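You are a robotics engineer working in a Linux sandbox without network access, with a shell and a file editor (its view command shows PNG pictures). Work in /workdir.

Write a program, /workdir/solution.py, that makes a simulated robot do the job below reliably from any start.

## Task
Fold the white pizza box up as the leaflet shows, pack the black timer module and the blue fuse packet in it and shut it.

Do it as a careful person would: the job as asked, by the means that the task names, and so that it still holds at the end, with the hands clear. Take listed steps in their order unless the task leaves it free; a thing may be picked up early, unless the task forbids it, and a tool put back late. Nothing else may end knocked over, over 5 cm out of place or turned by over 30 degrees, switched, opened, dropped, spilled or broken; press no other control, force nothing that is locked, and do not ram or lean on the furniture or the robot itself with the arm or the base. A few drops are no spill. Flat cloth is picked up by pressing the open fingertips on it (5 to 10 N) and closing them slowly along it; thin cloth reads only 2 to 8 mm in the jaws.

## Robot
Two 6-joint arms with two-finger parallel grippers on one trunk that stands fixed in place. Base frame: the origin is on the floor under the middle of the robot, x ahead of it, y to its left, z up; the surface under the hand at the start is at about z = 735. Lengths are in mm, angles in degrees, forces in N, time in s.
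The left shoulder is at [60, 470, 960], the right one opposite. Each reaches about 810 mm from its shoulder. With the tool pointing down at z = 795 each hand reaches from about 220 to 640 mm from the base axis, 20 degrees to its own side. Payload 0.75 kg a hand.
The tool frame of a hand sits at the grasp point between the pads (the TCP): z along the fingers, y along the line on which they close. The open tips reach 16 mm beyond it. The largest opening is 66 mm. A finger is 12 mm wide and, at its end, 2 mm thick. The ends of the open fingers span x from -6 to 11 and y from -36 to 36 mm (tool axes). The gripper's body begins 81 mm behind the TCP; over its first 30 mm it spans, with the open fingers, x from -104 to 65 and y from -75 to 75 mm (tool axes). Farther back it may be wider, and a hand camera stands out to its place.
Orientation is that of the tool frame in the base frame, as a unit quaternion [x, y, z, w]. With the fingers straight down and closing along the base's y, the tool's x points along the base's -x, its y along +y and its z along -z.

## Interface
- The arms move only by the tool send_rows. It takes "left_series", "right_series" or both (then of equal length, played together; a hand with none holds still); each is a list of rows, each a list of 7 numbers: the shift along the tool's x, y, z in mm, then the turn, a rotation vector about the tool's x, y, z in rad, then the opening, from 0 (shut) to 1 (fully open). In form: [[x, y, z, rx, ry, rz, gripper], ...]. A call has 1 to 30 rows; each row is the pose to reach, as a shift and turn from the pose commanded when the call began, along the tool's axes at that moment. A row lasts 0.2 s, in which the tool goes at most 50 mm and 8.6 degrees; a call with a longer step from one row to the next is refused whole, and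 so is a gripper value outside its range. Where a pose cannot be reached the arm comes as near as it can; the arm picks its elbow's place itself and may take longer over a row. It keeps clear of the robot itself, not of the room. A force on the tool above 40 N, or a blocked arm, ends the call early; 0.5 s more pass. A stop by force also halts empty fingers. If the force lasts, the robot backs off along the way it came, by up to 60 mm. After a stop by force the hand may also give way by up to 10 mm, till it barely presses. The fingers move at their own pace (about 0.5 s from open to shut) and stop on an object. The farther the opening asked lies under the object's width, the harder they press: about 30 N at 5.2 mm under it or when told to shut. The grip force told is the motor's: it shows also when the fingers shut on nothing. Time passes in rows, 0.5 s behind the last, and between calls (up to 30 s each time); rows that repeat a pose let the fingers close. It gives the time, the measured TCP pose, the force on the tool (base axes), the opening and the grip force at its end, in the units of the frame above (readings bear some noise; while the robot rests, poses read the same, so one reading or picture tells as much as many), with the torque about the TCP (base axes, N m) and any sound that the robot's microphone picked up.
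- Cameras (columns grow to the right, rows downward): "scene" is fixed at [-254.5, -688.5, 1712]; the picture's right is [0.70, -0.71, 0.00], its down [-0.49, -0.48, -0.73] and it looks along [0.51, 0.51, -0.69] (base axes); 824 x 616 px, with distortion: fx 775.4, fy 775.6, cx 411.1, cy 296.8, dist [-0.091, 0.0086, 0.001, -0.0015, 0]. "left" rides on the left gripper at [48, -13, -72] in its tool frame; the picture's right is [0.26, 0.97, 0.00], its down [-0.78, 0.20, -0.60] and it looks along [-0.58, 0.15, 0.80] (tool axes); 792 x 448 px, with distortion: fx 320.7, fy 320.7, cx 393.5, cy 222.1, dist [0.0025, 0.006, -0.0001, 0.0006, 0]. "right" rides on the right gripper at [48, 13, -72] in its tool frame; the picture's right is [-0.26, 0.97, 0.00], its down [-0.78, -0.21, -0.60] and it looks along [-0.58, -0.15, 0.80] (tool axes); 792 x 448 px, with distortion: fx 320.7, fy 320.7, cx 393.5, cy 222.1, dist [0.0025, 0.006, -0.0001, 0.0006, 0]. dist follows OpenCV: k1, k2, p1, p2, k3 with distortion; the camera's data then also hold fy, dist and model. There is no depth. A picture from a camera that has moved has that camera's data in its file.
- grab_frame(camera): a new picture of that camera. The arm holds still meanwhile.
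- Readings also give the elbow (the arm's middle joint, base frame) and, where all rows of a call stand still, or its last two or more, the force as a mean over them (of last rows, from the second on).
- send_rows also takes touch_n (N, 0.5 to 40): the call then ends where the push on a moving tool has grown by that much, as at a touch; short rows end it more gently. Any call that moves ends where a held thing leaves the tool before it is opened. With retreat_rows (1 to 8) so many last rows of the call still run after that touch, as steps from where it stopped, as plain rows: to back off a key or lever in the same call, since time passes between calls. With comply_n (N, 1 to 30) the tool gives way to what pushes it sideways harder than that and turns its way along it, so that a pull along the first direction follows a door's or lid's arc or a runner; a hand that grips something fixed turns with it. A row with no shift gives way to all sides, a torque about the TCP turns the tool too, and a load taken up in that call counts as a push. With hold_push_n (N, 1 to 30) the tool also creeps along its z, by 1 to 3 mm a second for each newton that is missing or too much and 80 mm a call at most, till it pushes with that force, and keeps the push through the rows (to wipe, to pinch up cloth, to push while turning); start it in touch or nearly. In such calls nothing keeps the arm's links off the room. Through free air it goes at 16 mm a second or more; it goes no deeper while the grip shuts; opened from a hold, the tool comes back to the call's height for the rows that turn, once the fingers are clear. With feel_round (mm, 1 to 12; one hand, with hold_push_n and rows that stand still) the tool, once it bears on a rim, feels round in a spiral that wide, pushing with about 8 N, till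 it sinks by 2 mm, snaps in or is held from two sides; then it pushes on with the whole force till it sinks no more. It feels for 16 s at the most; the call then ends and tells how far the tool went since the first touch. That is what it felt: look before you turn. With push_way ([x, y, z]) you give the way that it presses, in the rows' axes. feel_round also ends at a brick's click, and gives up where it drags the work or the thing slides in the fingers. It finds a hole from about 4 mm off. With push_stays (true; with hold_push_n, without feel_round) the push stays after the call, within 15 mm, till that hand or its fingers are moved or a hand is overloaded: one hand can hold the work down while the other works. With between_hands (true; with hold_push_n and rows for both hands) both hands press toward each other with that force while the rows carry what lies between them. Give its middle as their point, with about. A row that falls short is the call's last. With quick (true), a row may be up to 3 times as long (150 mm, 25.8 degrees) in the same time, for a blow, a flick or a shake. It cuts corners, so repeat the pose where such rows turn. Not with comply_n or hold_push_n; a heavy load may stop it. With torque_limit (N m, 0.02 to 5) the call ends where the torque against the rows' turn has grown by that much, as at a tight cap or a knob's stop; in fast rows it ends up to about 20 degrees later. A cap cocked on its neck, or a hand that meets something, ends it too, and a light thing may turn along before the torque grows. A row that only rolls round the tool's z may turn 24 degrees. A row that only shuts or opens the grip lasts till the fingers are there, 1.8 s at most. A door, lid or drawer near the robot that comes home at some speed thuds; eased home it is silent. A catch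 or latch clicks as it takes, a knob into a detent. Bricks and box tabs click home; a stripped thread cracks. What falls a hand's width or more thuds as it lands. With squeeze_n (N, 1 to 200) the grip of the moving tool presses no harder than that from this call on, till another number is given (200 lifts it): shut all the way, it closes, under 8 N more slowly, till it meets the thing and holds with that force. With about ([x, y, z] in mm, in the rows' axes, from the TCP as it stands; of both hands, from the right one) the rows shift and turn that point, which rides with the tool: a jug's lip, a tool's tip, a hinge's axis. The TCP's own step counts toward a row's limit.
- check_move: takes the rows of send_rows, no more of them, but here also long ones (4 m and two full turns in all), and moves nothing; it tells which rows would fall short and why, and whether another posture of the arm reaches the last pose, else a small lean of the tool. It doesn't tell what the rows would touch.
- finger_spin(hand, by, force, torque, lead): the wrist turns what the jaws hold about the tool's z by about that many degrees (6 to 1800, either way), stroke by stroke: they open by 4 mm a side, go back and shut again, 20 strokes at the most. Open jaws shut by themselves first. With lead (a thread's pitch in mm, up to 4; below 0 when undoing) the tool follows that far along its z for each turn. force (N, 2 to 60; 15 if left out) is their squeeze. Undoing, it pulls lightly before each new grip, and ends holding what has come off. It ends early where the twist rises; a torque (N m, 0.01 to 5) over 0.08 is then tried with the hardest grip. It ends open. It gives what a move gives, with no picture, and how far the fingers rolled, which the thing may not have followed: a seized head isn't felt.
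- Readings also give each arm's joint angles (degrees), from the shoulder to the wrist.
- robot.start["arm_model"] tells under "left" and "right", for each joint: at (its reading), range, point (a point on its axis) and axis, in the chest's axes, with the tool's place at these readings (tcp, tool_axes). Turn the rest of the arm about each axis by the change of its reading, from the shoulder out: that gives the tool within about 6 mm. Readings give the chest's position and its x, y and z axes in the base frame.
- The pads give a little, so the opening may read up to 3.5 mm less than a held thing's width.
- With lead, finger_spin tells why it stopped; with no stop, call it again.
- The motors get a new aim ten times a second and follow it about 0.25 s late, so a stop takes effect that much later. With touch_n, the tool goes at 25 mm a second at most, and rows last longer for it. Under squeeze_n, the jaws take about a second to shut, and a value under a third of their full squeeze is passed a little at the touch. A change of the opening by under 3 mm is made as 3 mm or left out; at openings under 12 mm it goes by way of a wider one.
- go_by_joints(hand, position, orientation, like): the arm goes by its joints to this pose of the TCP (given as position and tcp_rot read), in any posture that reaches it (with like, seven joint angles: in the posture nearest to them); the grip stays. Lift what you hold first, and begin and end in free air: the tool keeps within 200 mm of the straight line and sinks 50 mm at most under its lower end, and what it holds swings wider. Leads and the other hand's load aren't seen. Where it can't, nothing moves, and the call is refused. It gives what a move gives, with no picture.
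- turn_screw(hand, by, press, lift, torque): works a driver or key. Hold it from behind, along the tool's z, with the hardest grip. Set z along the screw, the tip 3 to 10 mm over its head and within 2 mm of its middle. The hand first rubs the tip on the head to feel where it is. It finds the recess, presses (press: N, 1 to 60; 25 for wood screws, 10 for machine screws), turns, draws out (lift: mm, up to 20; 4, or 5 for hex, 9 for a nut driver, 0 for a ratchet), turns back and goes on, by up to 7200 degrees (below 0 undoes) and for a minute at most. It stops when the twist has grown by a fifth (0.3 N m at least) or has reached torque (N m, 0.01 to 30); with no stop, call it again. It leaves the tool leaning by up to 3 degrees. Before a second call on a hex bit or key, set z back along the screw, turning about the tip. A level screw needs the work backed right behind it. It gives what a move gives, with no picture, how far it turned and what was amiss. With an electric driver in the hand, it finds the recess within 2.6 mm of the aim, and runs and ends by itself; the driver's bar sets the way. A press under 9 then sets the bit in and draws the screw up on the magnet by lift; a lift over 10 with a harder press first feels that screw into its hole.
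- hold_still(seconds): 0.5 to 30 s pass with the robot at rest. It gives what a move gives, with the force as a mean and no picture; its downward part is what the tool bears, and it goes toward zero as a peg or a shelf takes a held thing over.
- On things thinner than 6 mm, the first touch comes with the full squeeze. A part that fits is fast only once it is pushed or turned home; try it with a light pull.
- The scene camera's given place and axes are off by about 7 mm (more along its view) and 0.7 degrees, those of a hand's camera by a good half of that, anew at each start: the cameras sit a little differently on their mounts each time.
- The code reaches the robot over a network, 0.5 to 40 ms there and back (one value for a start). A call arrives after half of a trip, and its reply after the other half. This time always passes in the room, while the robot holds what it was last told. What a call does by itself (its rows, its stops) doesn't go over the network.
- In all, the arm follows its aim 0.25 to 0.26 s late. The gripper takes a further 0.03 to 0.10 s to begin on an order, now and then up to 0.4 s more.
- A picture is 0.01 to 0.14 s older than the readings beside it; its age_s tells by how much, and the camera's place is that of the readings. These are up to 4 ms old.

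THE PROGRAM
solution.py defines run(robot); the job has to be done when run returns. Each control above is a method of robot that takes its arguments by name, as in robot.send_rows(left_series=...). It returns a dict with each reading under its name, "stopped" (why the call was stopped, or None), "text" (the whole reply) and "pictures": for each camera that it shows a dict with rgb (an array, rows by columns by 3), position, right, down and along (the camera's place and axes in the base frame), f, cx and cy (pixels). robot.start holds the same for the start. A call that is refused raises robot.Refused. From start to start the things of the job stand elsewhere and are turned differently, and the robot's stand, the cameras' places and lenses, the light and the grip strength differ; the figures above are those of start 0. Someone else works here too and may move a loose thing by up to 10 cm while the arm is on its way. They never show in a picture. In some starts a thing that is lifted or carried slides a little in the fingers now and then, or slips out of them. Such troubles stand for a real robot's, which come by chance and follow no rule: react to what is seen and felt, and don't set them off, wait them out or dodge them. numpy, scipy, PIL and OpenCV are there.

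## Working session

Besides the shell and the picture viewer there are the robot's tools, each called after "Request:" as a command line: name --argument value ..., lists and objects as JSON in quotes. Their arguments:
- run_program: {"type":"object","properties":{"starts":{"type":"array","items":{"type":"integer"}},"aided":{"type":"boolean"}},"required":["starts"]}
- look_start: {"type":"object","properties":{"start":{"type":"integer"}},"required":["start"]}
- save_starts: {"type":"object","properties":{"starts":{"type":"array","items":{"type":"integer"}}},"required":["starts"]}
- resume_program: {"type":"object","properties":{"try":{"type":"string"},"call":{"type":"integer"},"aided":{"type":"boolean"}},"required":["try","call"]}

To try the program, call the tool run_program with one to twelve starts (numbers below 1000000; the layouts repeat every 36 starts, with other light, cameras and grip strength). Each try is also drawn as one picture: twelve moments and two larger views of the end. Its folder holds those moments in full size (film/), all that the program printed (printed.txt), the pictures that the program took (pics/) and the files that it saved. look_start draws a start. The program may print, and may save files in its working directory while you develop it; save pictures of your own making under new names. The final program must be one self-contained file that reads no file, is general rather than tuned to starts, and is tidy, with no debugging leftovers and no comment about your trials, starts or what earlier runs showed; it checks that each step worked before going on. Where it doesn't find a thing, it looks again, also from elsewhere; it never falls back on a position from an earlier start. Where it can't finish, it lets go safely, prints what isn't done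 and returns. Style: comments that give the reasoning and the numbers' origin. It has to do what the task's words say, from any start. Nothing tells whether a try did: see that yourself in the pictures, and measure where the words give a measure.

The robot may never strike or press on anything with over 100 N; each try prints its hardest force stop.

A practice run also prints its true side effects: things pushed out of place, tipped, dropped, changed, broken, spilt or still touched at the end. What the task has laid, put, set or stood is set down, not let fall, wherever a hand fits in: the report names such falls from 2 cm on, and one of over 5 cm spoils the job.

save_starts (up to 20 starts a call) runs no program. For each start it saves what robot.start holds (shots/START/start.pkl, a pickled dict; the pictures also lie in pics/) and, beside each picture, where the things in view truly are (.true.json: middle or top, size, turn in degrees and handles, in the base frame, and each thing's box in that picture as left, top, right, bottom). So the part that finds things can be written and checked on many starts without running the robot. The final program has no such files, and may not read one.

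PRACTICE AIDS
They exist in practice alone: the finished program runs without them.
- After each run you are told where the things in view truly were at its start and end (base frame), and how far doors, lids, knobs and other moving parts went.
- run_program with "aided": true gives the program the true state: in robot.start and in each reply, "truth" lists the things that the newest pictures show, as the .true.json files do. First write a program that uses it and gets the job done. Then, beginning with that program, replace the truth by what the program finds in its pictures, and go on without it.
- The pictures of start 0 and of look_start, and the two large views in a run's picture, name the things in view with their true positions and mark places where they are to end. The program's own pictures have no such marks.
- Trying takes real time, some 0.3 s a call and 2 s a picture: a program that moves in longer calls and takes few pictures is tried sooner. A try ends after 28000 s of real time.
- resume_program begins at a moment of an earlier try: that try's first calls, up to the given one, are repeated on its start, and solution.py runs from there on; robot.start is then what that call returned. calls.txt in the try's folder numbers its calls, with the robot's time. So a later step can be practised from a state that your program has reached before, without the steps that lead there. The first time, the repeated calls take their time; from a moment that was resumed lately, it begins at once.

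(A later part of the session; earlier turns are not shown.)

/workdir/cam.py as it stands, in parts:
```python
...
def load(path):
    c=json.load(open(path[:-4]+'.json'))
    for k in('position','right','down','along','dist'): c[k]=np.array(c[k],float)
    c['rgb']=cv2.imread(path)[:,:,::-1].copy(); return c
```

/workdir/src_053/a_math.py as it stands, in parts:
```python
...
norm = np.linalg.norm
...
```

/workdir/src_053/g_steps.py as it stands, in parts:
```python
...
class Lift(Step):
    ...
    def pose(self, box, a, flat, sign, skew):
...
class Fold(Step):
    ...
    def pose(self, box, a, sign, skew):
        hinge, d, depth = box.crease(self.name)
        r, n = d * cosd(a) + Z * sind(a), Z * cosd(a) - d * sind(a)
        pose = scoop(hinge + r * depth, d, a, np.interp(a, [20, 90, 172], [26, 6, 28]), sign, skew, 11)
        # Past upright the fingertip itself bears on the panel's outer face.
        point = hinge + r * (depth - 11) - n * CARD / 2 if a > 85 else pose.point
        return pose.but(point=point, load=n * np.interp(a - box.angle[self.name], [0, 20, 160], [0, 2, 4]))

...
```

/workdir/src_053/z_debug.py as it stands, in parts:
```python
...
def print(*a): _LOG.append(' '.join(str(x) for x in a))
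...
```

```bash
cd /workdir; ./py tmp/t20.py 053_start62 239 249 2>&1 | cut -c1-230; ./py tmp/t20.py 053_start62 300 309 2>&1 | cut -c1-230; grep -n "glance\|stopped" runs/053_start62/log.txt | sed -n 24,60p | cut -c1-200; ls runs/053_start62 runs/053_start62/film
```

```text
239 grab_ 0/0 t542 | [ -28.6 -157.   270.5] w66 F[-0.6  3.3 -0.4] | [148.8 147.8 271.3] w66 F[ 4.7 -1.2 -1.3] fw12 wt1 iw-0 ls86 rs82 lfe87 rfe85
240 grab_ 0/0 t542 | [ -28.6 -157.   270.5] w66 F[-0.6  3.3 -0.4] | [148.8 147.8 271.3] w66 F[ 4.7 -1.2 -1.3] fw12 wt1 iw-0 ls86 rs82 lfe87 rfe85
241 send_ 30/30 t549 | [  44.2 -151.7  128.7] w14 F[0.6 0.9 1.8] | [19.  29.7 22.5] w0 F[ 2.5 -0.1  2.5] fw12 wt1 iw-0 ls86 rs82 lfe87 rfe85
242 send_ 10/10 t552 | [ -20.8 -174.4   34.3] w14 F[-0.4 -1.7  1.1] | [19.  29.9 22.5] w0 F[2.3 1.3 1. ] fw12 wt1 iw-0 ls86 rs82 lfe87 rfe85
243 grab_ 0/0 t552 | [ -20.8 -174.4   34.3] w14 F[-0.4 -1.7  1.1] | [19.  29.9 22.5] w0 F[2.3 1.3 1. ] fw12 wt1 iw-0 ls86 rs82 lfe87 rfe85
244 send_ 0/6 t554 | [ -20.8 -174.4   34.3] w14 F[ 0.5 -1.   1.8] | [22.2 29.8  2.9] w0 F[-2.3 -0.5 21.1] fw12 wt1 iw-0 ls86 rs82 lfe87 rfe85
245 grab_ 0/0 t554 | [ -20.8 -174.4   34.3] w14 F[ 0.5 -1.   1.8] | [22.2 29.8  2.9] w0 F[-2.3 -0.5 21.1] fw12 wt1 iw-0 ls86 rs82 lfe87 rfe85
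246 send_ 2/0 t554 | [ -17.7 -171.8    7. ] w14 F[ -5.  -12.8  19. ] | [22.2 29.8  2.9] w0 F[-3.6 -1.  18.4] fw12 wt1 iw-0 ls86 rs82 lfe87 rfe85
247 send_ 1/0 t555 | [ -18.1 -171.5    6.7] w14 F[ -2.9 -19.   25.9] | [21.8 29.9  3.1] w0 F[-5.  -0.1 17.9] fw12 wt1 iw-0 ls86 rs82 lfe87 rfe85
248 send_ 1/0 t556 | [ -17.5 -172.3    6.7] w13 F[-0.8 -5.4  8.9] | [21.2 29.5  3.4] w0 F[-2.  -0.9  0.4] fw12 wt1 iw-0 ls86 rs82 lfe87 rfe85
249 go_by 0/0 t557 | [ -17.8 -172.     6.9] w14 F[-0.6 -1.8  1.8] | [20.5 29.4  3.7] w0 F[-1.7 -0.8  0.8] fw12 wt1 iw-0 ls86 rs82 lfe87 rfe85
300 send_ 30/30 t670 | [  34.9 -148.8  122.3] w14 F[-0.2  0.7  1.2] | [20.3 29.8 21.5] w0 F[ 2.3 -0.4  1.7] fw13 wt0 iw-0 ls85 rs82 lfe87 rfe85
301 send_ 9/9 t673 | [ -22.6 -173.7   36.8] w14 F[ 0.4 -0.5  2.2] | [20.2 30.  21.5] w0 F[1.  1.5 1.8] fw13 wt0 iw-0 ls85 rs82 lfe87 rfe85
302 grab_ 0/0 t673 | [ -22.6 -173.7   36.8] w14 F[ 0.4 -0.5  2.2] | [20.2 30.  21.5] w0 F[1.  1.5 1.8] fw13 wt0 iw-0 ls85 rs82 lfe87 rfe85
303 send_ 0/6 t674 | [ -22.7 -173.9   36.3] w14 F[ 0.7 -1.6  2.3] | [22.  30.   3.3] w0 F[ 3.6  1.  23.1] fw13 wt0 iw-0 ls85 rs82 lfe87 rfe85
304 grab_ 0/0 t674 | [ -22.7 -173.9   36.3] w14 F[ 0.7 -1.6  2.3] | [22.  30.   3.3] w0 F[ 3.6  1.  23.1] fw13 wt0 iw-0 ls85 rs82 lfe87 rfe85
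305 send_ 2/0 t675 | [ -20.1 -170.8    6.6] w14 F[-0.6 -6.2  7.8] | [22.1 29.8  3.3] w0 F[ 3.2  0.8 20.4] fw13 wt0 iw-0 ls85 rs82 lfe87 rfe85
306 send_ 1/0 t676 | [ -19.9 -170.6    6.6] w14 F[ -3.1 -11.9  16.7] | [22.1 29.8  3.3] w0 F[ 0.5 -0.3 21.2] fw13 wt0 iw-0 ls85 rs82 lfe87 rfe85
307 send_ 1/0 t677 | [ -20.  -170.3    6.7] w14 F[ -4.7 -19.2  28.5] | [21.7 29.7  3.5] w0 F[ 1.1 -0.8 21.1] fw13 wt0 iw-0 ls85 rs82 lfe87 rfe85
308 send_ 1/0 t678 | [ -20.  -169.5    6.9] w14 F[ -5.2 -21.5  31.7] | [21.7 29.7  3.5] w0 F[ 2.6 -0.6 21.8] fw13 wt0 iw-0 ls85 rs82 lfe87 rfe85
309 send_ 30/0 t678 | [ -19.4 -170.7    6.7] w14 F[-0.8 -3.4  6.4] | [21.5 29.4  2.7] w0 F[-0.8  0.3  2.8] fw13 wt0 iw-0 ls85 rs82 lfe87 rfe85
65:    glance 230 left 57/58 [ 1.2 -0.1 -0.2] off [ 1.6 -0.3 -0.2] in+3
68:    glance 243 right 20/22 [-0.6 -0.7  0.1] off [-0.3 -0.6  0.1] 
69:    glance 245 left 4/5 [-0.1 -0.  -0. ] off [-0.3 -0.6  0. ] 
70:  [stopped] 248 stopped in row 1 (left hand): the force on the tool passed its limit at 47 N (the readings are from after the stop); the commanded pose is n
71:Trying again: stopped in row 1 (left hand): the force on the tool passed its limit at 47 N (the readings are from after the stop); the commanded pose is now the measured one
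75:    glance 258 right 24/26 [ 0.4 -0.5  0. ] off [ 0.9 -0.8 -0. ] 
76:    glance 260 left 4/5 [-0.3  0.1  0. ] off [ 0.5 -0.7 -0. ] be++4
77:  [stopped] 265 stopped in row 4 (left hand): the force on the tool passed its limit at 51 N (the readings are from after the stop); the commanded pose is n
78:Trying again: stopped in row 4 (left hand): the force on the tool passed its limit at 51 N (the readings are from after the stop); the commanded pose is now the measured one
82:    glance 274 right 46/46 [ 0.2 -0.6 -0.1] off [-0.5 -1.  -0.1] in+4
83:    glance 276 left 4/16 [0. 0. 0.] off [-0.5 -1.1 -0.1] in+4
84:  [stopped] 281 stopped in row 3 (left hand): the force on the tool passed its limit at 50 N (the readings are from after the stop); the commanded pose is n
85:Trying again: stopped in row 3 (left hand): the force on the tool passed its limit at 50 N (the readings are from after the stop); the commanded pose is now the measured one
89:    glance 289 left 53/54 [ 0.5  0.4 -0.2] off [ 0.5  0.  -0.2] 
92:    glance 302 right 17/20 [-0.  -0.7  0.1] off [ 0.6 -0.8  0. ] 
93:    glance 304 left 4/5 [-0.2  0.2 -0. ] off [ 0.3 -0.6  0.1] 
94:  [stopped] 309 stopped in row 2 (left hand): the force on the tool passed its limit at 64 N (the readings are from after the stop); the commanded pose is n
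95:Trying again: stopped in row 2 (left hand): the force on the tool passed its limit at 64 N (the readings are from after the stop); the commanded pose is now the measured one
99:    glance 319 right 27/30 [ 0.7 -0.1 -0. ] off [ 1.3 -0.7 -0.2] in+3
100:    glance 321 left 9/23 [0. 0. 0.] off [ 1.3 -0.7 -0.2] in+3 be++3
101:  [stopped] 325 stopped in row 1 (left hand): the force on the tool passed its limit at 47 N (the readings are from after the stop); the commanded pose is n
102:Trying again: stopped in row 1 (left hand): the force on the tool passed its limit at 47 N (the readings are from after the stop); the commanded pose is now the measured one
106:    glance 334 right 56/57 [-0.4 -0.4 -0.2] off [-0.4 -0.8 -0.2] 
107:    glance 336 left 14/19 [1.4 0.1 0.2] off [ 1.  -0.7 -0.1] to-3
108:  [stopped] 340 stopped in row 1 (left hand): the force on the tool passed its limit at 51 N (the readings are from after the stop); the commanded pose is n
109:Trying again: stopped in row 1 (left hand): the force on the tool passed its limit at 51 N (the readings are from after the stop); the commanded pose is now the measured one
113:    glance 348 right 16/16 [ 0.  -0.8  0.1] off [ 0.4 -1.2  0. ] in+3
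114:    glance 350 left 10/18 [0. 0. 0.] off [ 0.4 -1.2  0. ] in+3
115:  [stopped] 354 stopped in row 1 (left hand): the force on the tool passed its limit at 40 N (the readings are from after the stop); the commanded pose is n
116:Trying again: stopped in row 1 (left hand): the force on the tool passed its limit at 40 N (the readings are from after the stop); the commanded pose is now the measured one
120:    glance 362 left 53/54 [ 0.8 -0.4 -0. ] off [ 1.1 -0.3 -0.1] 
runs/053_start62:
calls.txt
film
film.png
log.txt
pics
printed.txt
rec.pkl
solution.py
state.pkl

runs/053_start62/film:
00_0s.png
01_27s.png
02_69s.png
03_100s.png
04_134s.png
05_170s.png
06_246s.png
07_316s.png
08_398s.png
09_504s.png
10_706s.png
11_812s.png
```

```bash
cd /workdir; for s in 54 56 57 58; do echo == $s; grep -n "STEP pack" -A22 runs/053_start$s/log.txt | grep -v "^--" | cut -c1-170 | head -48; done; ls runs/053_start54/pics | tail -80 | tr '\n' ' '
```

```text
== 54
128:STEP pack timer module 20 ['right', (0, 0), []]
129-Trying INJECT box belief [24.4 57.9  1.4]
130-    find timer module 3.4 [ 377.9 -263.2  749. ] 147
131-    packed [ 65.7  43.2  11.1 -11.4] [-243.5 -276.5 -206.3 -239.4]
132-    way 9 327 361 0
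133-    find timer module 2.1 [ 379.1 -264.3  749. ] 147
134-Trying INJECT drop at 17 23 [333.4 -97.8 795.4]
135-Trying again: injected drop
136-  look 463 fr=89 to=85 in=94 ba=33 li=6 fl=52 si-=92 fe-=90 be-=89 wi-=103 si+=89 fe+=90 be+=89 wi+=102 |[304.8  -2.5  -8.4] off [-0.5 -0.1  0. ]  257/333 0.2s 
137:STEP pack timer module 7 ['right', (0, 0), []]
138-    find timer module 15.9 [326.5 -92.5 749. ] 172
139-    find timer module 15.7 [ 504.5 -383.   749. ] 90
140-    find timer module 18.2 [195.6  37.6 749. ] 96
141-    find timer module 17.0 [ 487.2 -385.   749. ] 90
142-    find timer module 24.0 [ 635.  -394.1  749. ] 141
143-    find timer module 11.5 [326.7 -94.5 749. ] 171
144-    find timer module 29.8 [ 631.2 -197.   749. ] 90
145-    find timer module 30.0 [ 284.3 -247.4  749. ] 57
146-    find timer module 31.6 [ 505.2 -565.5  749. ] 0
147-Trying again: the timer module was not found
148-  look 485 fr=89 to=85 in=94 ba=33 li=6 fl=52 si-=92 fe-=90 be-=89 wi-=103 si+=89 fe+=90 be+=89 wi+=102 |[304.8  -2.5  -8.4] off [ 0.2 -0.   0. ]  272/336 0.2s 
149:STEP pack timer module 5 ['right', (0, 0), []]
150-    find timer module 17.3 [325.7 -92.3 749. ] 171
151-    find timer module 15.7 [ 505. -383.  749.] 90
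152-    find timer module 17.7 [195.4  40.5 749. ] 99
153-    find timer module 13.4 [ 487.2 -384.5  749. ] 90
154-    find timer module 26.1 [ 551.2 -136.   749. ] 180
155-    find timer module 10.7 [327.2 -93.7 749. ] 171
156-    find timer module 14.4 [ 628.2 -198.5  749. ] 90
157-    find timer module 29.1 [ 284.5 -247.1  749. ] 58
158-    find timer module 16.2 [ 616.2 -562.9  749. ] 154
159-Trying again: the timer module was not found
160-  look 507 fr=89 to=85 in=94 ba=33 li=6 fl=52 si-=92 fe-=90 be-=89 wi-=103 si+=89 fe+=90 be+=89 wi+=102 |[304.8  -2.5  -8.4] off [0.  0.1 0.1] li+3 258/335 0.2s 
161:STEP pack timer module 4 ['right', (90, 0), []]
162-    find timer module 18.3 [325.6 -92.  749. ] 172
163-    find timer module 15.8 [ 504.5 -385.   749. ] 90
164-    find timer module 17.6 [195.7  37.5 749. ] 96
165-    find timer module 14.4 [ 487.2 -384.   749. ] 90
166-    find timer module 26.6 [ 548.7 -135.5  749. ] 180
167-    find timer module 11.9 [327.2 -93.8 749. ] 172
168-    find timer module 24.7 [493.2  17.  749. ] 180
169-    find timer module 31.0 [ 283.7 -247.8  749. ] 58
170-    find timer module 30.2 [ 505.2 -564.5  749. ] 0
171-Trying again: the timer module was not found
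172-  look 529 fr=89 to=85 in=94 ba=33 li=6 fl=52 si-=92 fe-=90 be-=89 wi-=103 si+=89 fe+=90 be+=89 wi+=102 |[304.8  -2.5  -8.4] off [-0.8 -0.1 -0.1]  234/334 11.3s 
173-goal [320. -60. -10.] 17
174-slide [ 16.  -57.4  -1.4] 10 ((1, 1, -30),) right
175-    glance 533 right 42/55 [0.8 0.7 0.1] off [ 0.1  0.5 -0.1] 
== 56
142:STEP pack timer module 11 ['right', (90, -15), []]
143-    find timer module 2.5 [ 360.8 -242.4  749. ] 21
144-    packed [-50.7 -64.5  11.3  -2.5] [-237.9 -200.4 -215.2 -177.7]
145-    way 8 21 1 0
146-    find timer module 1.9 [ 362.3 -243.4  749. ] 22
147-Trying INJECT drop at 16 21 [352.8 -94.7 795.4]
148-Trying again: injected drop
149-  look 512 fr=89 to=82 in=97 ba=41 li=4 fl=55 si-=91 fe-=90 be-=89 wi-=92 si+=90 fe+=90 be+=89 wi+=94 |[381.4 -36.1   1. ] off [0.9 0.6 0. ]  237/278 1.7s 
150:STEP pack timer module 10 ['right', (270, 15), []]
151-    find timer module 16.7 [215.5  62.2 749. ] 0
152-    find timer module 17.4 [ 388.4 -317.1  749. ] 22
153-    find timer module 17.3 [500.6 120.9 749. ] 53
154-    find timer module 24.1 [ 387.  -316.9  749. ] 11
155-    find timer module 19.8 [ 612.6 -137.   749. ] 180
156-    find timer module 28.4 [232.2  13.3 749. ] 89
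157-    find timer module 20.3 [562.3  13.5 749. ] 86
158-    find timer module 29.2 [ 386.9 -317.9  749. ] 172
159-    find timer module 20.5 [ 593.9 -408.5  749. ] 75
160-Trying again: the timer module was not found
161-  look 534 fr=89 to=82 in=97 ba=41 li=4 fl=55 si-=91 fe-=90 be-=89 wi-=92 si+=90 fe+=90 be+=89 wi+=94 |[381.4 -36.1   1. ] off [1.  0.2 0. ]  235/278 0.2s 
162:STEP pack timer module 9 ['right', (90, -15), []]
163-    find timer module 23.5 [ 502.  -115.8  749. ] 90
164-    find timer module 19.5 [ 389.1 -316.5  749. ] 21
165-    find timer module 17.4 [498.4 121.2 749. ] 53
166-    find timer module 19.0 [ 388.9 -316.6  749. ] 19
167-    find timer module 26.5 [ 611.1 -140.   749. ] 180
168-    find timer module 26.9 [356.1  10.  749. ] 90
169-    find timer module 21.6 [ 534.8 -272.1  749. ] 67
170-    find timer module 31.4 [ 356.6 -568.5  749. ] 0
171-    find timer module 18.5 [ 592.9 -408.8  749. ] 75
172-Trying again: the timer module was not found
173-  look 556 fr=89 to=82 in=97 ba=41 li=4 fl=55 si-=91 fe-=90 be-=89 wi-=92 si+=90 fe+=90 be+=89 wi+=94 |[381.4 -36.1   1. ] off [ 1.3 -0.1  0. ]  238/280 1.6s 
174:STEP pack timer module 9 ['right', (90, 0), []]
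175-    find timer module 27.0 [220.5 -19.3 749. ] 90
176-    find timer module 20.5 [ 488.7 -290.7  749. ] 3
177-    find timer module 18.4 [499.1 121.3 749. ] 52
178-    find timer module 20.8 [ 387.8 -316.4  749. ] 18
179-    find timer module 20.4 [ 610.6 -136.5  749. ] 180
180-    find timer module 29.6 [232.7  14.3 749. ] 89
181-    find timer module 27.1 [557.6  13.5 749. ] 90
182-    find timer module 32.0 [ 353.6 -568.5  749. ] 180
183-    find timer module 24.0 [ 593.4 -409.7  749. ] 76
184-Trying again: the timer module was not found
185-  look 578 fr=89 to=82 in=97 ba=41 li=4 fl=55 si-=91 fe-=90 be-=89 wi-=92 si+=90 fe+=90 be+=89 wi+=94 |[381.4 -36.1   1. ] off [ 0.8 -0.5 -0. ]  236/281 0.2s 
186:STEP pack timer module 9 ['right', (0, 0), []]
187-    find timer module 14.7 [214.5  61.2 749. ] 0
188-    find timer module 18.4 [ 532.8 -354.4  749. ] 147
189-    find timer module 21.2 [499.7 122.1 749. ] 51
== 57
160:STEP pack timer module 13 ['right', (90, -15), []]
161-    find timer module 2.0 [ 380.  -290.5  749. ] 153
162-    packed [ 47.6  29.5 -11.1 -29.3] [-250.3 -285.9 -220.3 -255.9]
163-    way 9 153 180 0
164-    find timer module 2.3 [ 377.  -288.5  749. ] 153
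165-    glance 541 right 25/27 [ 0.5  0.2 -0.2] off [ 0.9  0.2 -0.1] li+3
166-    find timer module 2.9 [334.3 -30.9 749. ] 180
167-    packed [  0.3   0.1 -65.7 -65.9] [ 27.1 -12.9  27.4 -12.6]
168-  look 553 fr=89 to=81 in=98 ba=44 li=6 fl=52 si-=91 fe-=90 be-=89 wi-=93 si+=90 fe+=90 be+=89 wi+=102 |[367.  -37.4   0.3] off [ 0.1 -0.2  0.1] li+3 304/345 0.2s 
169:STEP pack fuse packet 5 ['right', (90, -15), []]
170-    find fuse packet 1.3 [ 416.8 -219.   749. ] 152
171-    packed [76.8 60.7 32.7 16.6] [-179.4 -209.3 -155.8 -185.7]
172-    way 3 152 90 -15
173-    find fuse packet 1.7 [ 413.2 -217.7  749. ] 153
174-Trying INJECT drop at 11 19 [ 411.  -137.2  795.4]
175-Trying again: injected drop
176-  look 576 fr=89 to=81 in=98 ba=44 li=6 fl=52 si-=91 fe-=90 be-=89 wi-=93 si+=90 fe+=90 be+=89 wi+=102 |[367.  -37.5   0.3] off [-0.4  0.   0.2] li+3 306/343 0.2s 
177:STEP pack fuse packet 4 ['right', (270, 15), []]
178-    find fuse packet 2.9 [ 425.9 -131.2  749. ] 145
179-    packed [91.4 71.8 50.6 31. ] [ -93.  -120.8  -64.2  -92. ]
180-    way 4 145 91 -15
181-    find fuse packet 3.8 [ 425.  -128.3  749. ] 144
182-Trying again: the fuse packet is not in the fingers
183-  look 594 fr=89 to=80 in=99 ba=42 li=6 fl=52 si-=91 fe-=90 be-=89 wi-=93 si+=90 fe+=90 be+=89 wi+=102 |[366.  -27.7   4.7] off [ 0.2 -0.4  0.1] to+3 in-3 287/328 0.2
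184-goal [340. -40. -10.] 11
185-slide [-26.2 -11.9 -14.8] 0 ((-1, -1, 0),) right
186-    glance 598 right 61/66 [1.  1.7 0.2] off [1.1 1.4 0.3] to+3 in-3 ba-3
187-  look 604 fr=89 to=80 in=99 ba=41 li=6 fl=52 si-=91 fe-=90 be-=89 wi-=93 si+=90 fe+=90 be+=89 wi+=102 |[341.3 -33.7  -8.3] off [0.7 0.  0. ] to+3 in-3 289/315 0.2s 
188:STEP pack fuse packet 7 ['right', (90, -15), []]
189-    find fuse packet 1.7 [ 418.7 -127.3  749. ] 172
190-    packed [116.5 116.6  66.5  66.6] [-62.7 -96.7 -62.7 -96.7]
191-    way 8 352 442 -15
192-    find fuse packet 2.1 [ 418.  -126.1  749. ] 172
193-Trying again: the fuse packet is not in the fingers
194-  look 624 fr=90 to=78 in=100 ba=41 li=5 fl=52 si-=91 fe-=90 be-=89 wi-=93 si+=90 fe+=90 be+=89 wi+=102 |[351.4 -44.2  -8.9] off [ 0.2 -0.5  0. ] to+5 in-4 fl+3 317/3
195:STEP pack fuse packet 7 ['right', (270, 28), []]
196-    find fuse packet 1.3 [ 415.7 -136.1  749. ] 171
197-    packed [104.3 104.5  54.3  54.5] [-61.6 -95.6 -61.8 -95.8]
198-    way 6 351 351 0
199-    find fuse packet 1.4 [ 417.  -135.5  749. ] 171
200-Trying again: the fuse packet is not in the fingers
201-  look 644 fr=90 to=76 in=103 ba=40 li=5 fl=52 si-=91 fe-=90 be-=89 wi-=93 si+=89 fe+=90 be+=89 wi+=102 |[362.  -50.1 -10. ] off [ 0.4 -0.7  0.1] to+7 in-7 fl+3 267/3
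202:STEP pack fuse packet 6 ['right', (270, 15), []]
203-    find fuse packet 1.7 [ 415.5 -142.2  749. ] 170
204-    packed [94.9 95.  44.9 45. ] [-62.  -96.  -62.1 -96.1]
205-    way 6 350 350 0
206-    find fuse packet 1.7 [ 417.4 -141.1  749. ] 170
207-Trying again: the fuse packet is not in the fingers
== 58
163:STEP pack timer module 11 ['right', (270, -15), []]
164-    find timer module 9.1 [ 476.  -236.5  749. ] 135
165-    packed [-215.5 -219.2 -149.8 -153.5] [ 59.3  99.2  65.5 105.3]
166-    way 9 315 400 -15
167-    find timer module 2.3 [ 479.  -237.8  749. ] 135
168-Trying again: the timer module is not in the fingers
169-  look 560 fr=89 to=89 in=90 ba=44 fl=52 si-=89 fe-=90 be-=89 wi-=98 si+=90 fe+=90 be+=89 wi+=94 |[420.  -41.7 129.8] off [-0.1 -1.3 -0.1] to-6 313/336 0.2s 
170:STEP pack timer module 9 ['right', (270, -15), []]
171-    find timer module 11.1 [ 452.8 -242.5  749. ] 135
172-    find timer module 9.8 [ 452.5 -243.   749. ] 135
173-    packed [-205.3 -209.  -139.6 -143.3] [ 81.3 121.1  87.5 127.3]
174-    way 5 315 310 0
175-    find timer module 4.0 [ 455.4 -243.2  749. ] 134
176-    glance 581 right 28/28 [-0.6 -0.4  0.3] off [-0.7 -1.6  0.3] to-6 in+6
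177-    find timer module 6.7 [429.3 -78.6 749. ] 129
178-    packed [-66.7 -66.   -0.7  -0. ] [-5.6 34.4 -6.8 33.2]
179-  look 594 fr=89 to=89 in=90 ba=44 fl=52 si-=89 fe-=90 be-=89 wi-=98 si+=90 fe+=90 be+=89 wi+=94 |[420.  -41.7 129.8] off [-0.7 -1.3 -0.1] to-6 305/339 0.2s 
180:STEP pack fuse packet 9 ['right', (270, -15), []]
181-    find fuse packet 2.1 [ 422.3 -289.7  749. ] 135
182-    packed [-214.3 -217.5 -164.6 -167.7] [136.8 170.7 141.5 175.3]
183-    way 4 135 40 -15
184-    find fuse packet 1.8 [ 418.5 -287.   749. ] 135
185-Trying INJECT drop at 17 23 [ 398.2 -108.7  834.7]
186-Trying again: injected drop
187-  look 615 fr=89 to=89 in=90 ba=43 fl=52 si-=89 fe-=90 be-=89 wi-=98 si+=90 fe+=90 be+=89 wi+=94 |[420.  -42.  129.7] off [-0.8 -0.4  0.1] to-6 li+3 298/340 0.2s 
188:STEP pack fuse packet 7 ['right', (270, -15), []]
189-    find fuse packet 10.1 [367.5 -60.2 749. ] 28
190-    find fuse packet 23.2 [ 400.6 -191.2  749. ] 103
191-    find fuse packet 14.5 [375.5 -57.7 749. ] 124
192-    find fuse packet 56.3 [ 588.8 -376.2  749. ] 143
193-    find fuse packet 99 0 0
194-    find fuse packet 10.6 [365.1 -60.1 749. ] 28
195-    find fuse packet 99 0 0
196-    find fuse packet 10.8 [ 456.9 -547.5  749. ] 89
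197-    find fuse packet 19.4 [ 529.7 -547.6  749. ] 87
198-Trying again: the fuse packet was not found
199-  look 639 fr=89 to=89 in=90 ba=43 fl=52 si-=89 fe-=90 be-=89 wi-=98 si+=90 fe+=90 be+=89 wi+=94 |[420.  -42.  129.7] off [-0.4 -0.8 -0. ] to-6 ba-3 li+3 266/340 0.2s
200:STEP pack fuse packet 5 ['right', (270, -15), []]
201-    find fuse packet 10.7 [368.3 -61.1 749. ] 28
202-    find fuse packet 34.1 [372.5 -75.5 749. ] 180
203-    find fuse packet 13.9 [375.6 -58.6 749. ] 125
204-    find fuse packet 53.8 [ 588.4 -375.9  749. ] 144
205-    find fuse packet 99 0 0
206-    find fuse packet 9.7 [365.9 -60.4 749. ] 25
207-    packed [11.8 44.7 -0.6 32.3] [79.6 71.1 31.1 22.7]
208-    way 2 25 40 0
209-    find fuse packet 6.3 [369.1 -67.6 749. ] 36
210-  [stopped] 665 stopped in row 1 (right hand): the force on the tool passed its limit at 42 N (the readings are from after the stop); the commanded pose is 
579_right.json 579_right.png 581_right.json 581_right.png 583_left.json 583_left.png 584_right.json 584_right.png 587_right.json 587_right.png 596_left.json 596_left.png 597_right.json 597_right.png 600_right.json 600_right.png 602_right.json 602_right.png 604_right.json 604_right.png 606_right.json 606_right.png 608_right.json 608_right.png 610_right.json 610_right.png 612_right.json 612_right.png 614_right.json 614_right.png 616_right.json 616_right.png 619_left.json 619_left.png 620_right.json 620_right.png 625_right.json 625_right.png 627_right.json 627_right.png 629_right.json 629_right.png 631_right.json 631_right.png 633_right.json 633_right.png 635_right.json 635_right.png 637_right.json 637_right.png 639_right.json 639_right.png 641_right.json 641_right.png 644_left.json 644_left.png 645_right.json 645_right.png 649_right.json 649_right.png 651_right.json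 651_right.png 653_right.json 653_right.png 655_right.json 655_right.png 657_right.json 657_right.png 659_right.json 659_right.png 661_right.json 661_right.png 664_right.json 664_right.png 666_right.json 666_right.png 669_left.json 669_left.png 670_right.json 670_right.png 
```

```bash
cd /workdir; cat > tmp/t50.py <<'E'
import sys,pickle,numpy as np
np.set_printoptions(precision=1,suppress=True,linewidth=200)
rec=pickle.load(open(f'runs/{sys.argv[1]}/rec.pkl','rb'))
for i in range(int(sys.argv[2]),int(sys.argv[3])+1):
    k,kw,r=rec[i-1]
    tr={e['name']:e for e in r.get('truth') or []}
    g=' '.join(f"{n[:5]}{np.array(e.get('centre',e.get('top')))}/{e.get('yaw')}" for n,e in tr.items() if 'timer' in n or 'fuse' in n)
    print(i,k[:5],len(kw.get('right_series',[])),'t%.1f'%r.get('time_s',0),np.array(r.get('right_position',0)),'w',r.get('right_grip_width'),'gf',r.get('right_grip_force'),np.array(r.get('right_ft_force',0)),r.get('heard',''),(r.get('stopped') or '')[:80],g)
E
python3 tmp/t50.py 053_start58 544 562; python3 tmp/t50.py 053_start58 570 590
```

```text
544 grab_ 0 t0.0 0 w None gf None 0   black[ 482. -233.  752.]/-45.0 blue [ 426. -289.  752.]/-45.0
545 grab_ 0 t0.0 0 w None gf None 0   black[ 482. -233.  752.]/-45.0 blue [ 426. -289.  752.]/-45.0
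546 send_ 0 t1299.6 [ 305.1 -190.5 1024.2] w 66.0 gf 0.1 [-1.1 -1.4 -1.4]   black[ 482. -233.  752.]/-45.0 blue [ 426. -289.  752.]/-45.0
547 send_ 0 t1301.1 [ 305.1 -190.3 1024.3] w 66.0 gf 0.0 [-0.7 -0.7 -0.3]   black[ 482. -233.  752.]/-45.0 blue [ 426. -289.  752.]/-45.0
548 send_ 11 t1303.8 [ 415.5 -256.9  907.4] w 66.0 gf 0.1 [ 0.5 -0.4  1.2]   black[ 482. -233.  752.]/-45.0 blue [ 426. -289.  752.]/-45.0
549 grab_ 0 t0.0 0 w None gf None 0   black[ 482. -233.  752.]/-45.0 blue [ 426. -289.  752.]/-45.0
550 send_ 22 t1308.8 [ 465.  -210.6  843.3] w 66.0 gf 0.1 [1.  0.1 2.3]   black[ 482. -233.  752.]/-45.0 blue [ 426. -289.  752.]/-45.0
551 grab_ 0 t0.0 0 w None gf None 0   black[ 482. -233.  752.]/-45.0 blue [ 426. -289.  752.]/-45.0
552 send_ 3 t1310.0 [ 479.3 -217.8  788.5] w 58.0 gf 0.1 [-1.9 -2.3  1. ]   black[ 454. -245.  752.]/-45.0 blue [ 426. -289.  752.]/-45.0
553 send_ 3 t1311.1 [ 487.1 -216.5  780.6] w 58.4 gf 2.2 [-6.1 -2.3 18.7]   black[ 460. -243.  752.]/-45.0 blue [ 426. -289.  752.]/-45.0
554 send_ 1 t1311.9 [ 487.6 -216.1  780.8] w 58.4 gf 1.7 [-3.7 -0.4 23.2]   black[ 461. -243.  752.]/-45.0 blue [ 426. -289.  752.]/-45.0
555 send_ 1 t1312.6 [ 487.8 -216.   780.6] w 58.2 gf 0.8 [-3.4 -1.  30.5]   black[ 461. -243.  752.]/-45.0 blue [ 426. -289.  752.]/-45.0
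556 send_ 1 t1313.3 [ 488.1 -216.   780.5] w 58.2 gf 0.7 [-3.4  2.6 33. ]   black[ 462. -243.  752.]/-45.0 blue [ 426. -289.  752.]/-45.0
557 send_ 6 t1319.8 [ 489.5 -223.2  779.8] w 13.8 gf 8.4 [-8.  -5.5 34.4]   black[ 478. -234.  752.]/-45.0 blue [ 427. -289.  752.]/-45.0
558 send_ 9 t1322.3 [ 475.2 -222.6  830.4] w 27.8 gf 0.0 [-0.2  0.5 -1.4]   black[ 460. -239.  752.]/-46.0 blue [ 427. -289.  752.]/-45.0
559 send_ 30 t1329.2 [ 372.1 -183.1  996.8] w 65.8 gf 0.0 [3.2 2.  0.6]   black[ 460. -239.  752.]/-46.0 blue [ 427. -289.  752.]/-45.0
560 send_ 10 t1331.7 [ 304.3 -192.4 1024. ] w 65.8 gf 0.2 [ 1.6  2.7 -0.2]   black[ 460. -239.  752.]/-46.0 blue [ 427. -289.  752.]/-45.0
561 grab_ 0 t0.0 0 w None gf None 0   black[ 460. -239.  752.]/-46.0 blue [ 427. -289.  752.]/-45.0
562 grab_ 0 t0.0 0 w None gf None 0   black[ 460. -239.  752.]/-46.0 blue [ 427. -289.  752.]/-45.0
570 grab_ 0 t0.0 0 w None gf None 0   black[ 460. -239.  752.]/-46.0 blue [ 427. -289.  752.]/-45.0
571 send_ 3 t1349.9 [ 461.8 -237.5  784.9] w 57.7 gf 0.0 [0.1 0.4 1.7]   black[ 460. -239.  752.]/-46.0 blue [ 427. -289.  752.]/-45.0
572 send_ 1 t1350.7 [ 464.5 -236.2  785.3] w 57.7 gf 0.1 [-1.4 -1.5  0.1]   black[ 460. -239.  752.]/-46.0 blue [ 427. -289.  752.]/-45.0
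573 send_ 1 t1351.4 [ 464.4 -236.3  785.3] w 57.7 gf 0.0 [-2.5 -1.4  0.1]   black[ 460. -239.  752.]/-46.0 blue [ 427. -289.  752.]/-45.0
574 send_ 1 t1352.1 [ 461.7 -237.3  783.9] w 57.7 gf 0.1 [1.3 0.  2.1]   black[ 460. -239.  752.]/-46.0 blue [ 427. -289.  752.]/-45.0
575 send_ 3 t1353.3 [ 461.5 -237.1  762.7] w 57.7 gf 0.0 [ 0.4 -0.2  0.6]   black[ 460. -239.  752.]/-46.0 blue [ 427. -289.  752.]/-45.0
576 send_ 1 t1354.0 [ 462.6 -236.6  763.1] w 57.7 gf 0.0 [-2.5 -1.6  1. ]   black[ 460. -239.  752.]/-46.0 blue [ 427. -289.  752.]/-45.0
577 send_ 1 t1354.7 [ 463.1 -234.6  763.3] w 57.7 gf 0.0 [-2.5 -1.9  1.8]   black[ 460. -239.  752.]/-46.0 blue [ 427. -289.  752.]/-45.0
578 send_ 1 t1355.5 [ 461.4 -235.5  762.5] w 57.7 gf 0.0 [ 2.7  1.5 -2.6]   black[ 460. -239.  752.]/-46.0 blue [ 427. -289.  752.]/-45.0
579 send_ 6 t1358.6 [ 460.9 -235.9  762.2] w 39.6 gf 7.9 [3.1 1.6 0.6]   black[ 458. -241.  753.]/-45.0 blue [ 427. -289.  752.]/-45.0
580 send_ 20 t1363.2 [435.  -67.  801.4] w 39.6 gf 8.3 [-3.7 -3.1  0.4]   black[434. -73. 792.]/-50.0 blue [ 427. -289.  752.]/-45.0
581 grab_ 0 t0.0 0 w None gf None 0   black[434. -73. 792.]/-50.0 blue [ 427. -289.  752.]/-45.0
582 send_ 5 t1364.7 [433.6 -66.5 762.8] w 39.6 gf 8.1 [0.3 0.4 1.8]   black[433. -73. 754.]/-50.0 blue [ 427. -289.  752.]/-45.0
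583 send_ 1 t1365.4 [435.3 -68.2 760.6] w 39.6 gf 8.4 [-3.6 -3.5  0.9]   black[435. -75. 751.]/-49.0 blue [ 427. -289.  752.]/-45.0
584 send_ 1 t1366.1 [438.6 -67.9 762. ] w 39.6 gf 8.6 [-0.9  0.7 -2.2]   black[438. -75. 753.]/-50.0 blue [ 427. -289.  752.]/-45.0
585 send_ 1 t1366.9 [437.9 -67.4 764.5] w 39.6 gf 8.7 [-0.4  0.6 -2.2]   black[437. -74. 755.]/-50.0 blue [ 427. -289.  752.]/-45.0
586 send_ 3 t1368.0 [439.2 -66.  758.7] w 39.6 gf 8.1 [-2.8 -2.7  0.8]   black[439. -73. 749.]/-50.0 blue [ 427. -289.  752.]/-45.0
587 send_ 1 t1368.7 [437.8 -66.  755.9] w 39.6 gf 8.1 [-0.5 -0.9  0.9]   black[438. -73. 747.]/-50.0 blue [ 427. -289.  752.]/-45.0
588 send_ 1 t1369.4 [437.1 -66.5 755.5] w 39.6 gf 7.9 [1.5 2.6 2. ]   black[437. -73. 746.]/-50.0 blue [ 427. -289.  752.]/-45.0
589 send_ 1 t1370.1 [436.5 -67.6 755.7] w 39.6 gf 8.5 [ 3.1  3.4 -1.6]   black[436. -75. 747.]/-50.0 blue [ 427. -289.  752.]/-45.0
590 send_ 8 t1372.5 [438.1 -66.8 828.3] w 50.6 gf 0.1 [ 1.   0.4 -1.7]   black[436. -75. 746.]/-50.0 blue [ 427. -289.  752.]/-45.0
```

```bash
cd /workdir; cat > tmp/t51.py <<'E'
import sys,pickle,glob,numpy as np
np.set_printoptions(precision=0,suppress=True,linewidth=200)
for d in sorted(glob.glob('runs/04[4-9]_*')+glob.glob('runs/05*_*')):
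    try: rec=pickle.load(open(d+'/rec.pkl','rb'))
    except Exception: continue
    last={};pose={}
    for i,(k,kw,r) in enumerate(rec,1):
        for h in('left','right'):
            if h+'_position' in r: pose[h]=(np.array(r[h+'_position']),r[h+'_grip_width'],r[h+'_grip_force'])
        for e in r.get('truth') or []:
            n=e['name']
            if n in('black timer module','blue fuse packet','white pizza box'):
                c=np.array(e['centre'],float)
                if n in last and len(pose)==2:
                    m=c-last[n][0];held=last[n][2] or any(p[2]>2.5 and np.linalg.norm(p[0]-c)<(40 if 'pizza' not in n else 200) for p in pose.values())
                    if np.linalg.norm(m[:2])>15 and not held and ('pizza' not in n or min(p[0][2] for p in pose.values())>770 and last[n][3]>770):
                        print(d[5:],i,last[n][1],n[:11],last[n][0],m,'dyaw',round(e['yaw']-last[n][4]),[ (p[0]-last[n][0]) for p in pose.values()])
                if len(pose)==2: last[n]=(c,i,any(p[2]>2.5 and np.linalg.norm(p[0]-c)<(40 if 'pizza' not in n else 200) for p in pose.values()),min(p[0][2] for p in pose.values()),e['yaw'])
E
python3 tmp/t51.py | cut -c1-200 | head -60
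```

```text
046_start4 283 282 white pizza [376. -46. 783.] [-21.  66. -46.] dyaw -4 [array([-84., 178., 301.]), array([-78., -96., 236.])]
048_start0 606 605 white pizza [322. -78. 736.] [  2. -25.   0.] dyaw -2 [array([  3.,  67., 138.]), array([  3., -86., 143.])]
048_start0 606 605 black timer [285. -71. 746.] [  2. -23.   0.] dyaw -3 [array([ 40.,  60., 128.]), array([ 40., -94., 133.])]
048_start0 606 605 blue fuse p [360. -67. 746.] [  2. -27.   0.] dyaw -2 [array([-35.,  56., 128.]), array([-35., -98., 133.])]
048_start30 590 589 black timer [338. -12. 746.] [ 10. -16.   0.] dyaw 0 [array([47., 33., 96.]), array([  43., -106.,   81.])]
048_start30 590 589 blue fuse p [412. -10. 746.] [ 11. -15.   0.] dyaw 0 [array([-27.,  31.,  96.]), array([ -31., -108.,   81.])]
048_start30 607 606 black timer [348. -28. 746.] [  9. -14.   3.] dyaw 1 [array([55., 33., 95.]), array([  47., -106.,   80.])]
048_start30 607 606 blue fuse p [423. -25. 746.] [  8. -13.   3.] dyaw 1 [array([-20.,  30.,  95.]), array([ -28., -109.,   80.])]
048_start30 610 609 black timer [357. -42. 748.] [ -3. -28.   0.] dyaw -2 [array([39., 44., 61.]), array([ 31., -54.,  71.])]
048_start30 610 609 blue fuse p [432. -39. 748.] [ -3. -30.  -1.] dyaw -2 [array([-36.,  42.,  61.]), array([-44., -57.,  71.])]
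048_start30 630 629 black timer [351. -77. 747.] [-23.  68.   0.] dyaw 359 [array([-47., 446., 253.]), array([-80.,  62.,  32.])]
048_start30 630 629 blue fuse p [425. -78. 746.] [-23.  67.   0.] dyaw -1 [array([-121.,  447.,  254.]), array([-154.,   62.,   33.])]
048_start30 642 641 black timer [331.  -9. 746.] [ -6. -37.   0.] dyaw 1 [array([45., 40., 51.]), array([  43., -105.,   80.])]
048_start30 642 641 blue fuse p [405. -13. 746.] [ -6. -37.   0.] dyaw 1 [array([-29.,  44.,  51.]), array([ -31., -101.,   80.])]
048_start30 668 667 black timer [329. -61. 746.] [ -7. -34.   2.] dyaw 3 [array([33., 44., 50.]), array([  25., -108.,   80.])]
048_start30 668 667 blue fuse p [403. -70. 746.] [ -6. -30.   1.] dyaw 3 [array([-41.,  53.,  50.]), array([-49., -99.,  80.])]
048_start30 681 680 black timer [ 321. -105.  747.] [11. 19. 10.] dyaw 7 [array([42., 94., 84.]), array([ 29., -53.,  53.])]
048_start30 681 680 blue fuse p [ 396. -106.  746.] [11. 27. 10.] dyaw 6 [array([-33.,  96.,  85.]), array([-46., -52.,  54.])]
048_start30 682 681 black timer [332. -86. 757.] [  8. -17. -11.] dyaw -4 [array([ 27., 216., 327.]), array([-31., -66., 211.])]
048_start30 682 681 blue fuse p [407. -79. 756.] [  8. -14. -10.] dyaw -3 [array([-48., 209., 328.]), array([-106.,  -73.,  212.])]
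048_start30 690 689 black timer [ 339. -103.  746.] [-12.  50.   1.] dyaw -4 [array([-36., 472., 254.]), array([-70.,  91.,  31.])]
048_start30 690 689 blue fuse p [415. -93. 746.] [-12.  45.   0.] dyaw -4 [array([-112.,  462.,  254.]), array([-146.,   81.,   31.])]
048_start4 464 463 white pizza [342. -79. 736.] [  4. -18.   0.] dyaw -3 [array([ -4.,  65., 138.]), array([ 18., -84., 142.])]
048_start4 464 463 black timer [304. -80. 746.] [  3. -15.   0.] dyaw -2 [array([ 34.,  66., 128.]), array([ 56., -83., 132.])]
048_start4 464 463 blue fuse p [378. -63. 746.] [  4. -19.   0.] dyaw -2 [array([-40.,  49., 128.]), array([ -18., -100.,  132.])]
048_start4 483 482 blue fuse p [392. -76. 746.] [15. -3.  0.] dyaw -4 [array([-96., 442., 258.]), array([-134.,  -25.,   61.])]
048_start4 493 492 black timer [ 328. -103.  746.] [-11. -11.   0.] dyaw 5 [array([-32., 468., 257.]), array([-53.,  -5.,  32.])]
048_start4 514 513 black timer [ 322. -132.  746.] [  6. -18.   0.] dyaw 1 [array([ 2., 96., 27.]), array([ 22., -43.,  53.])]
048_start4 514 513 blue fuse p [ 398. -102.  746.] [  5. -16.   0.] dyaw 1 [array([-74.,  66.,  27.]), array([-54., -73.,  53.])]
051_start10 630 629 black timer [303. -81. 747.] [-19.  30.  -1.] dyaw 0 [array([  1., 446., 256.]), array([114.,   9.,  24.])]
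051_start10 630 629 blue fuse p [385. -80. 747.] [-19.  29.  -1.] dyaw -1 [array([-81., 445., 256.]), array([32.,  8., 24.])]
051_start28 453 452 black timer [ 369. -216.  752.] [-23.  -7.   0.] dyaw 8 [array([-72., 590., 250.]), array([-59., 150.,  25.])]
051_start6 548 547 black timer [409. -13. 746.] [24. 39. 16.] dyaw 1 [array([ 24., 120.,  95.]), array([-47., -22.,  61.])]
051_start6 548 547 blue fuse p [341.  23. 746.] [29. 47. 19.] dyaw 1 [array([92., 84., 95.]), array([ 21., -58.,  61.])]
051_start6 554 553 blue fuse p [360.  44. 761.] [ -8. -13.  -4.] dyaw 1 [array([60., 37., 78.]), array([  3., -81.,  39.])]
051_start6 560 559 black timer [421.  -5. 756.] [-17.  25.  44.] dyaw -4 [array([-12.,  94., 137.]), array([-59., -38., 118.])]
051_start6 560 559 blue fuse p [350.  21. 753.] [-18.  21.  62.] dyaw -4 [array([ 59.,  68., 140.]), array([ 12., -64., 122.])]
051_start6 561 560 white pizza [382.  58. 810.] [ -8.  27. -74.] dyaw -7 [array([-27.,  69., 212.]), array([ -28., -135.,  175.])]
051_start6 561 560 black timer [404.  20. 800.] [ -6.  24. -54.] dyaw -2 [array([-49., 107., 222.]), array([-50., -97., 185.])]
051_start6 561 560 blue fuse p [332.  42. 815.] [  0.  34. -69.] dyaw -12 [array([ 23.,  85., 207.]), array([  22., -119.,  170.])]
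051_start8 152 151 black timer [ 412. -228.  752.] [ 18. -11.   0.] dyaw -6 [array([-91., 267.,  24.]), array([-114., -142.,  250.])]
051_start8 152 151 blue fuse p [ 490. -242.  752.] [ 17. -19.   0.] dyaw -5 [array([-169.,  281.,   24.]), array([-192., -128.,  250.])]
051_start8 558 557 white pizza [403. -42. 736.] [ 32. -52.  26.] dyaw -1 [array([-15.,  51.,  78.]), array([ 56., -96., 109.])]
051_start8 558 557 black timer [366. -55. 746.] [ 24. -34.  15.] dyaw 5 [array([22., 64., 68.]), array([ 92., -84.,  99.])]
051_start8 558 557 blue fuse p [430. -15. 746.] [ 30. -49.  20.] dyaw -1 [array([-42.,  24.,  68.]), array([  28., -124.,   99.])]
051_start8 560 559 blue fuse p [460. -64. 766.] [-5. 18. -2.] dyaw -1 [array([-70.,  75.,  39.]), array([ -7., -61.,  81.])]
051_start8 566 565 white pizza [427. -68. 757.] [-12. -21.  58.] dyaw 0 [array([-38.,  89., 124.]), array([ 11., -56., 149.])]
051_start8 566 565 black timer [383. -63. 758.] [-12. -19.  58.] dyaw 3 [array([  6.,  84., 124.]), array([ 55., -62., 148.])]
051_start8 566 565 blue fuse p [441. -15. 753.] [-14. -22.  49.] dyaw -2 [array([-52.,  36., 128.]), array([  -3., -110.,  153.])]
051_start8 567 566 white pizza [415. -89. 815.] [-37. -18. -73.] dyaw 16 [array([  0., 222., 207.]), array([-62., -45., 147.])]
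051_start8 567 566 black timer [371. -82. 816.] [-32. -29. -66.] dyaw 20 [array([ 44., 215., 206.]), array([-18., -52., 146.])]
051_start8 567 566 blue fuse p [427. -37. 802.] [-51. -13. -54.] dyaw 16 [array([-12., 170., 220.]), array([-74., -97., 160.])]
051_start8 579 578 black timer [ 338. -111.  750.] [27. 74.  0.] dyaw -34 [array([-43., 482., 250.]), array([-29.,  48.,  28.])]
051_start8 579 578 blue fuse p [376. -50. 748.] [54. 41.  0.] dyaw -34 [array([-81., 420., 252.]), array([-67., -13.,  30.])]
051_start8 598 597 black timer [366. -40. 746.] [  7. -27.   0.] dyaw -1 [array([30., 59., 72.]), array([ 40., -51.,  90.])]
051_start8 598 597 blue fuse p [433. -13. 746.] [  6. -28.   0.] dyaw -1 [array([-37.,  32.,  72.]), array([-27., -78.,  90.])]
051_start8 610 609 blue fuse p [440. -53. 746.] [  1. -15.   0.] dyaw -1 [array([-44.,  76.,  22.]), array([-31., -53.,  62.])]
051_start8 624 623 black timer [373. -91. 747.] [-4. 96.  0.] dyaw -5 [array([-77., 460., 252.]), array([-65.,  62.,  31.])]
051_start8 624 623 blue fuse p [440. -70. 746.] [-3. 91.  0.] dyaw -5 [array([-144.,  440.,  254.]), array([-132.,   41.,   32.])]
052_start12 575 574 black timer [450. -71. 747.] [-19.  75.   0.] dyaw 40 [array([-136.,  121.,   28.]), array([-149., -294.,  257.])]
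```

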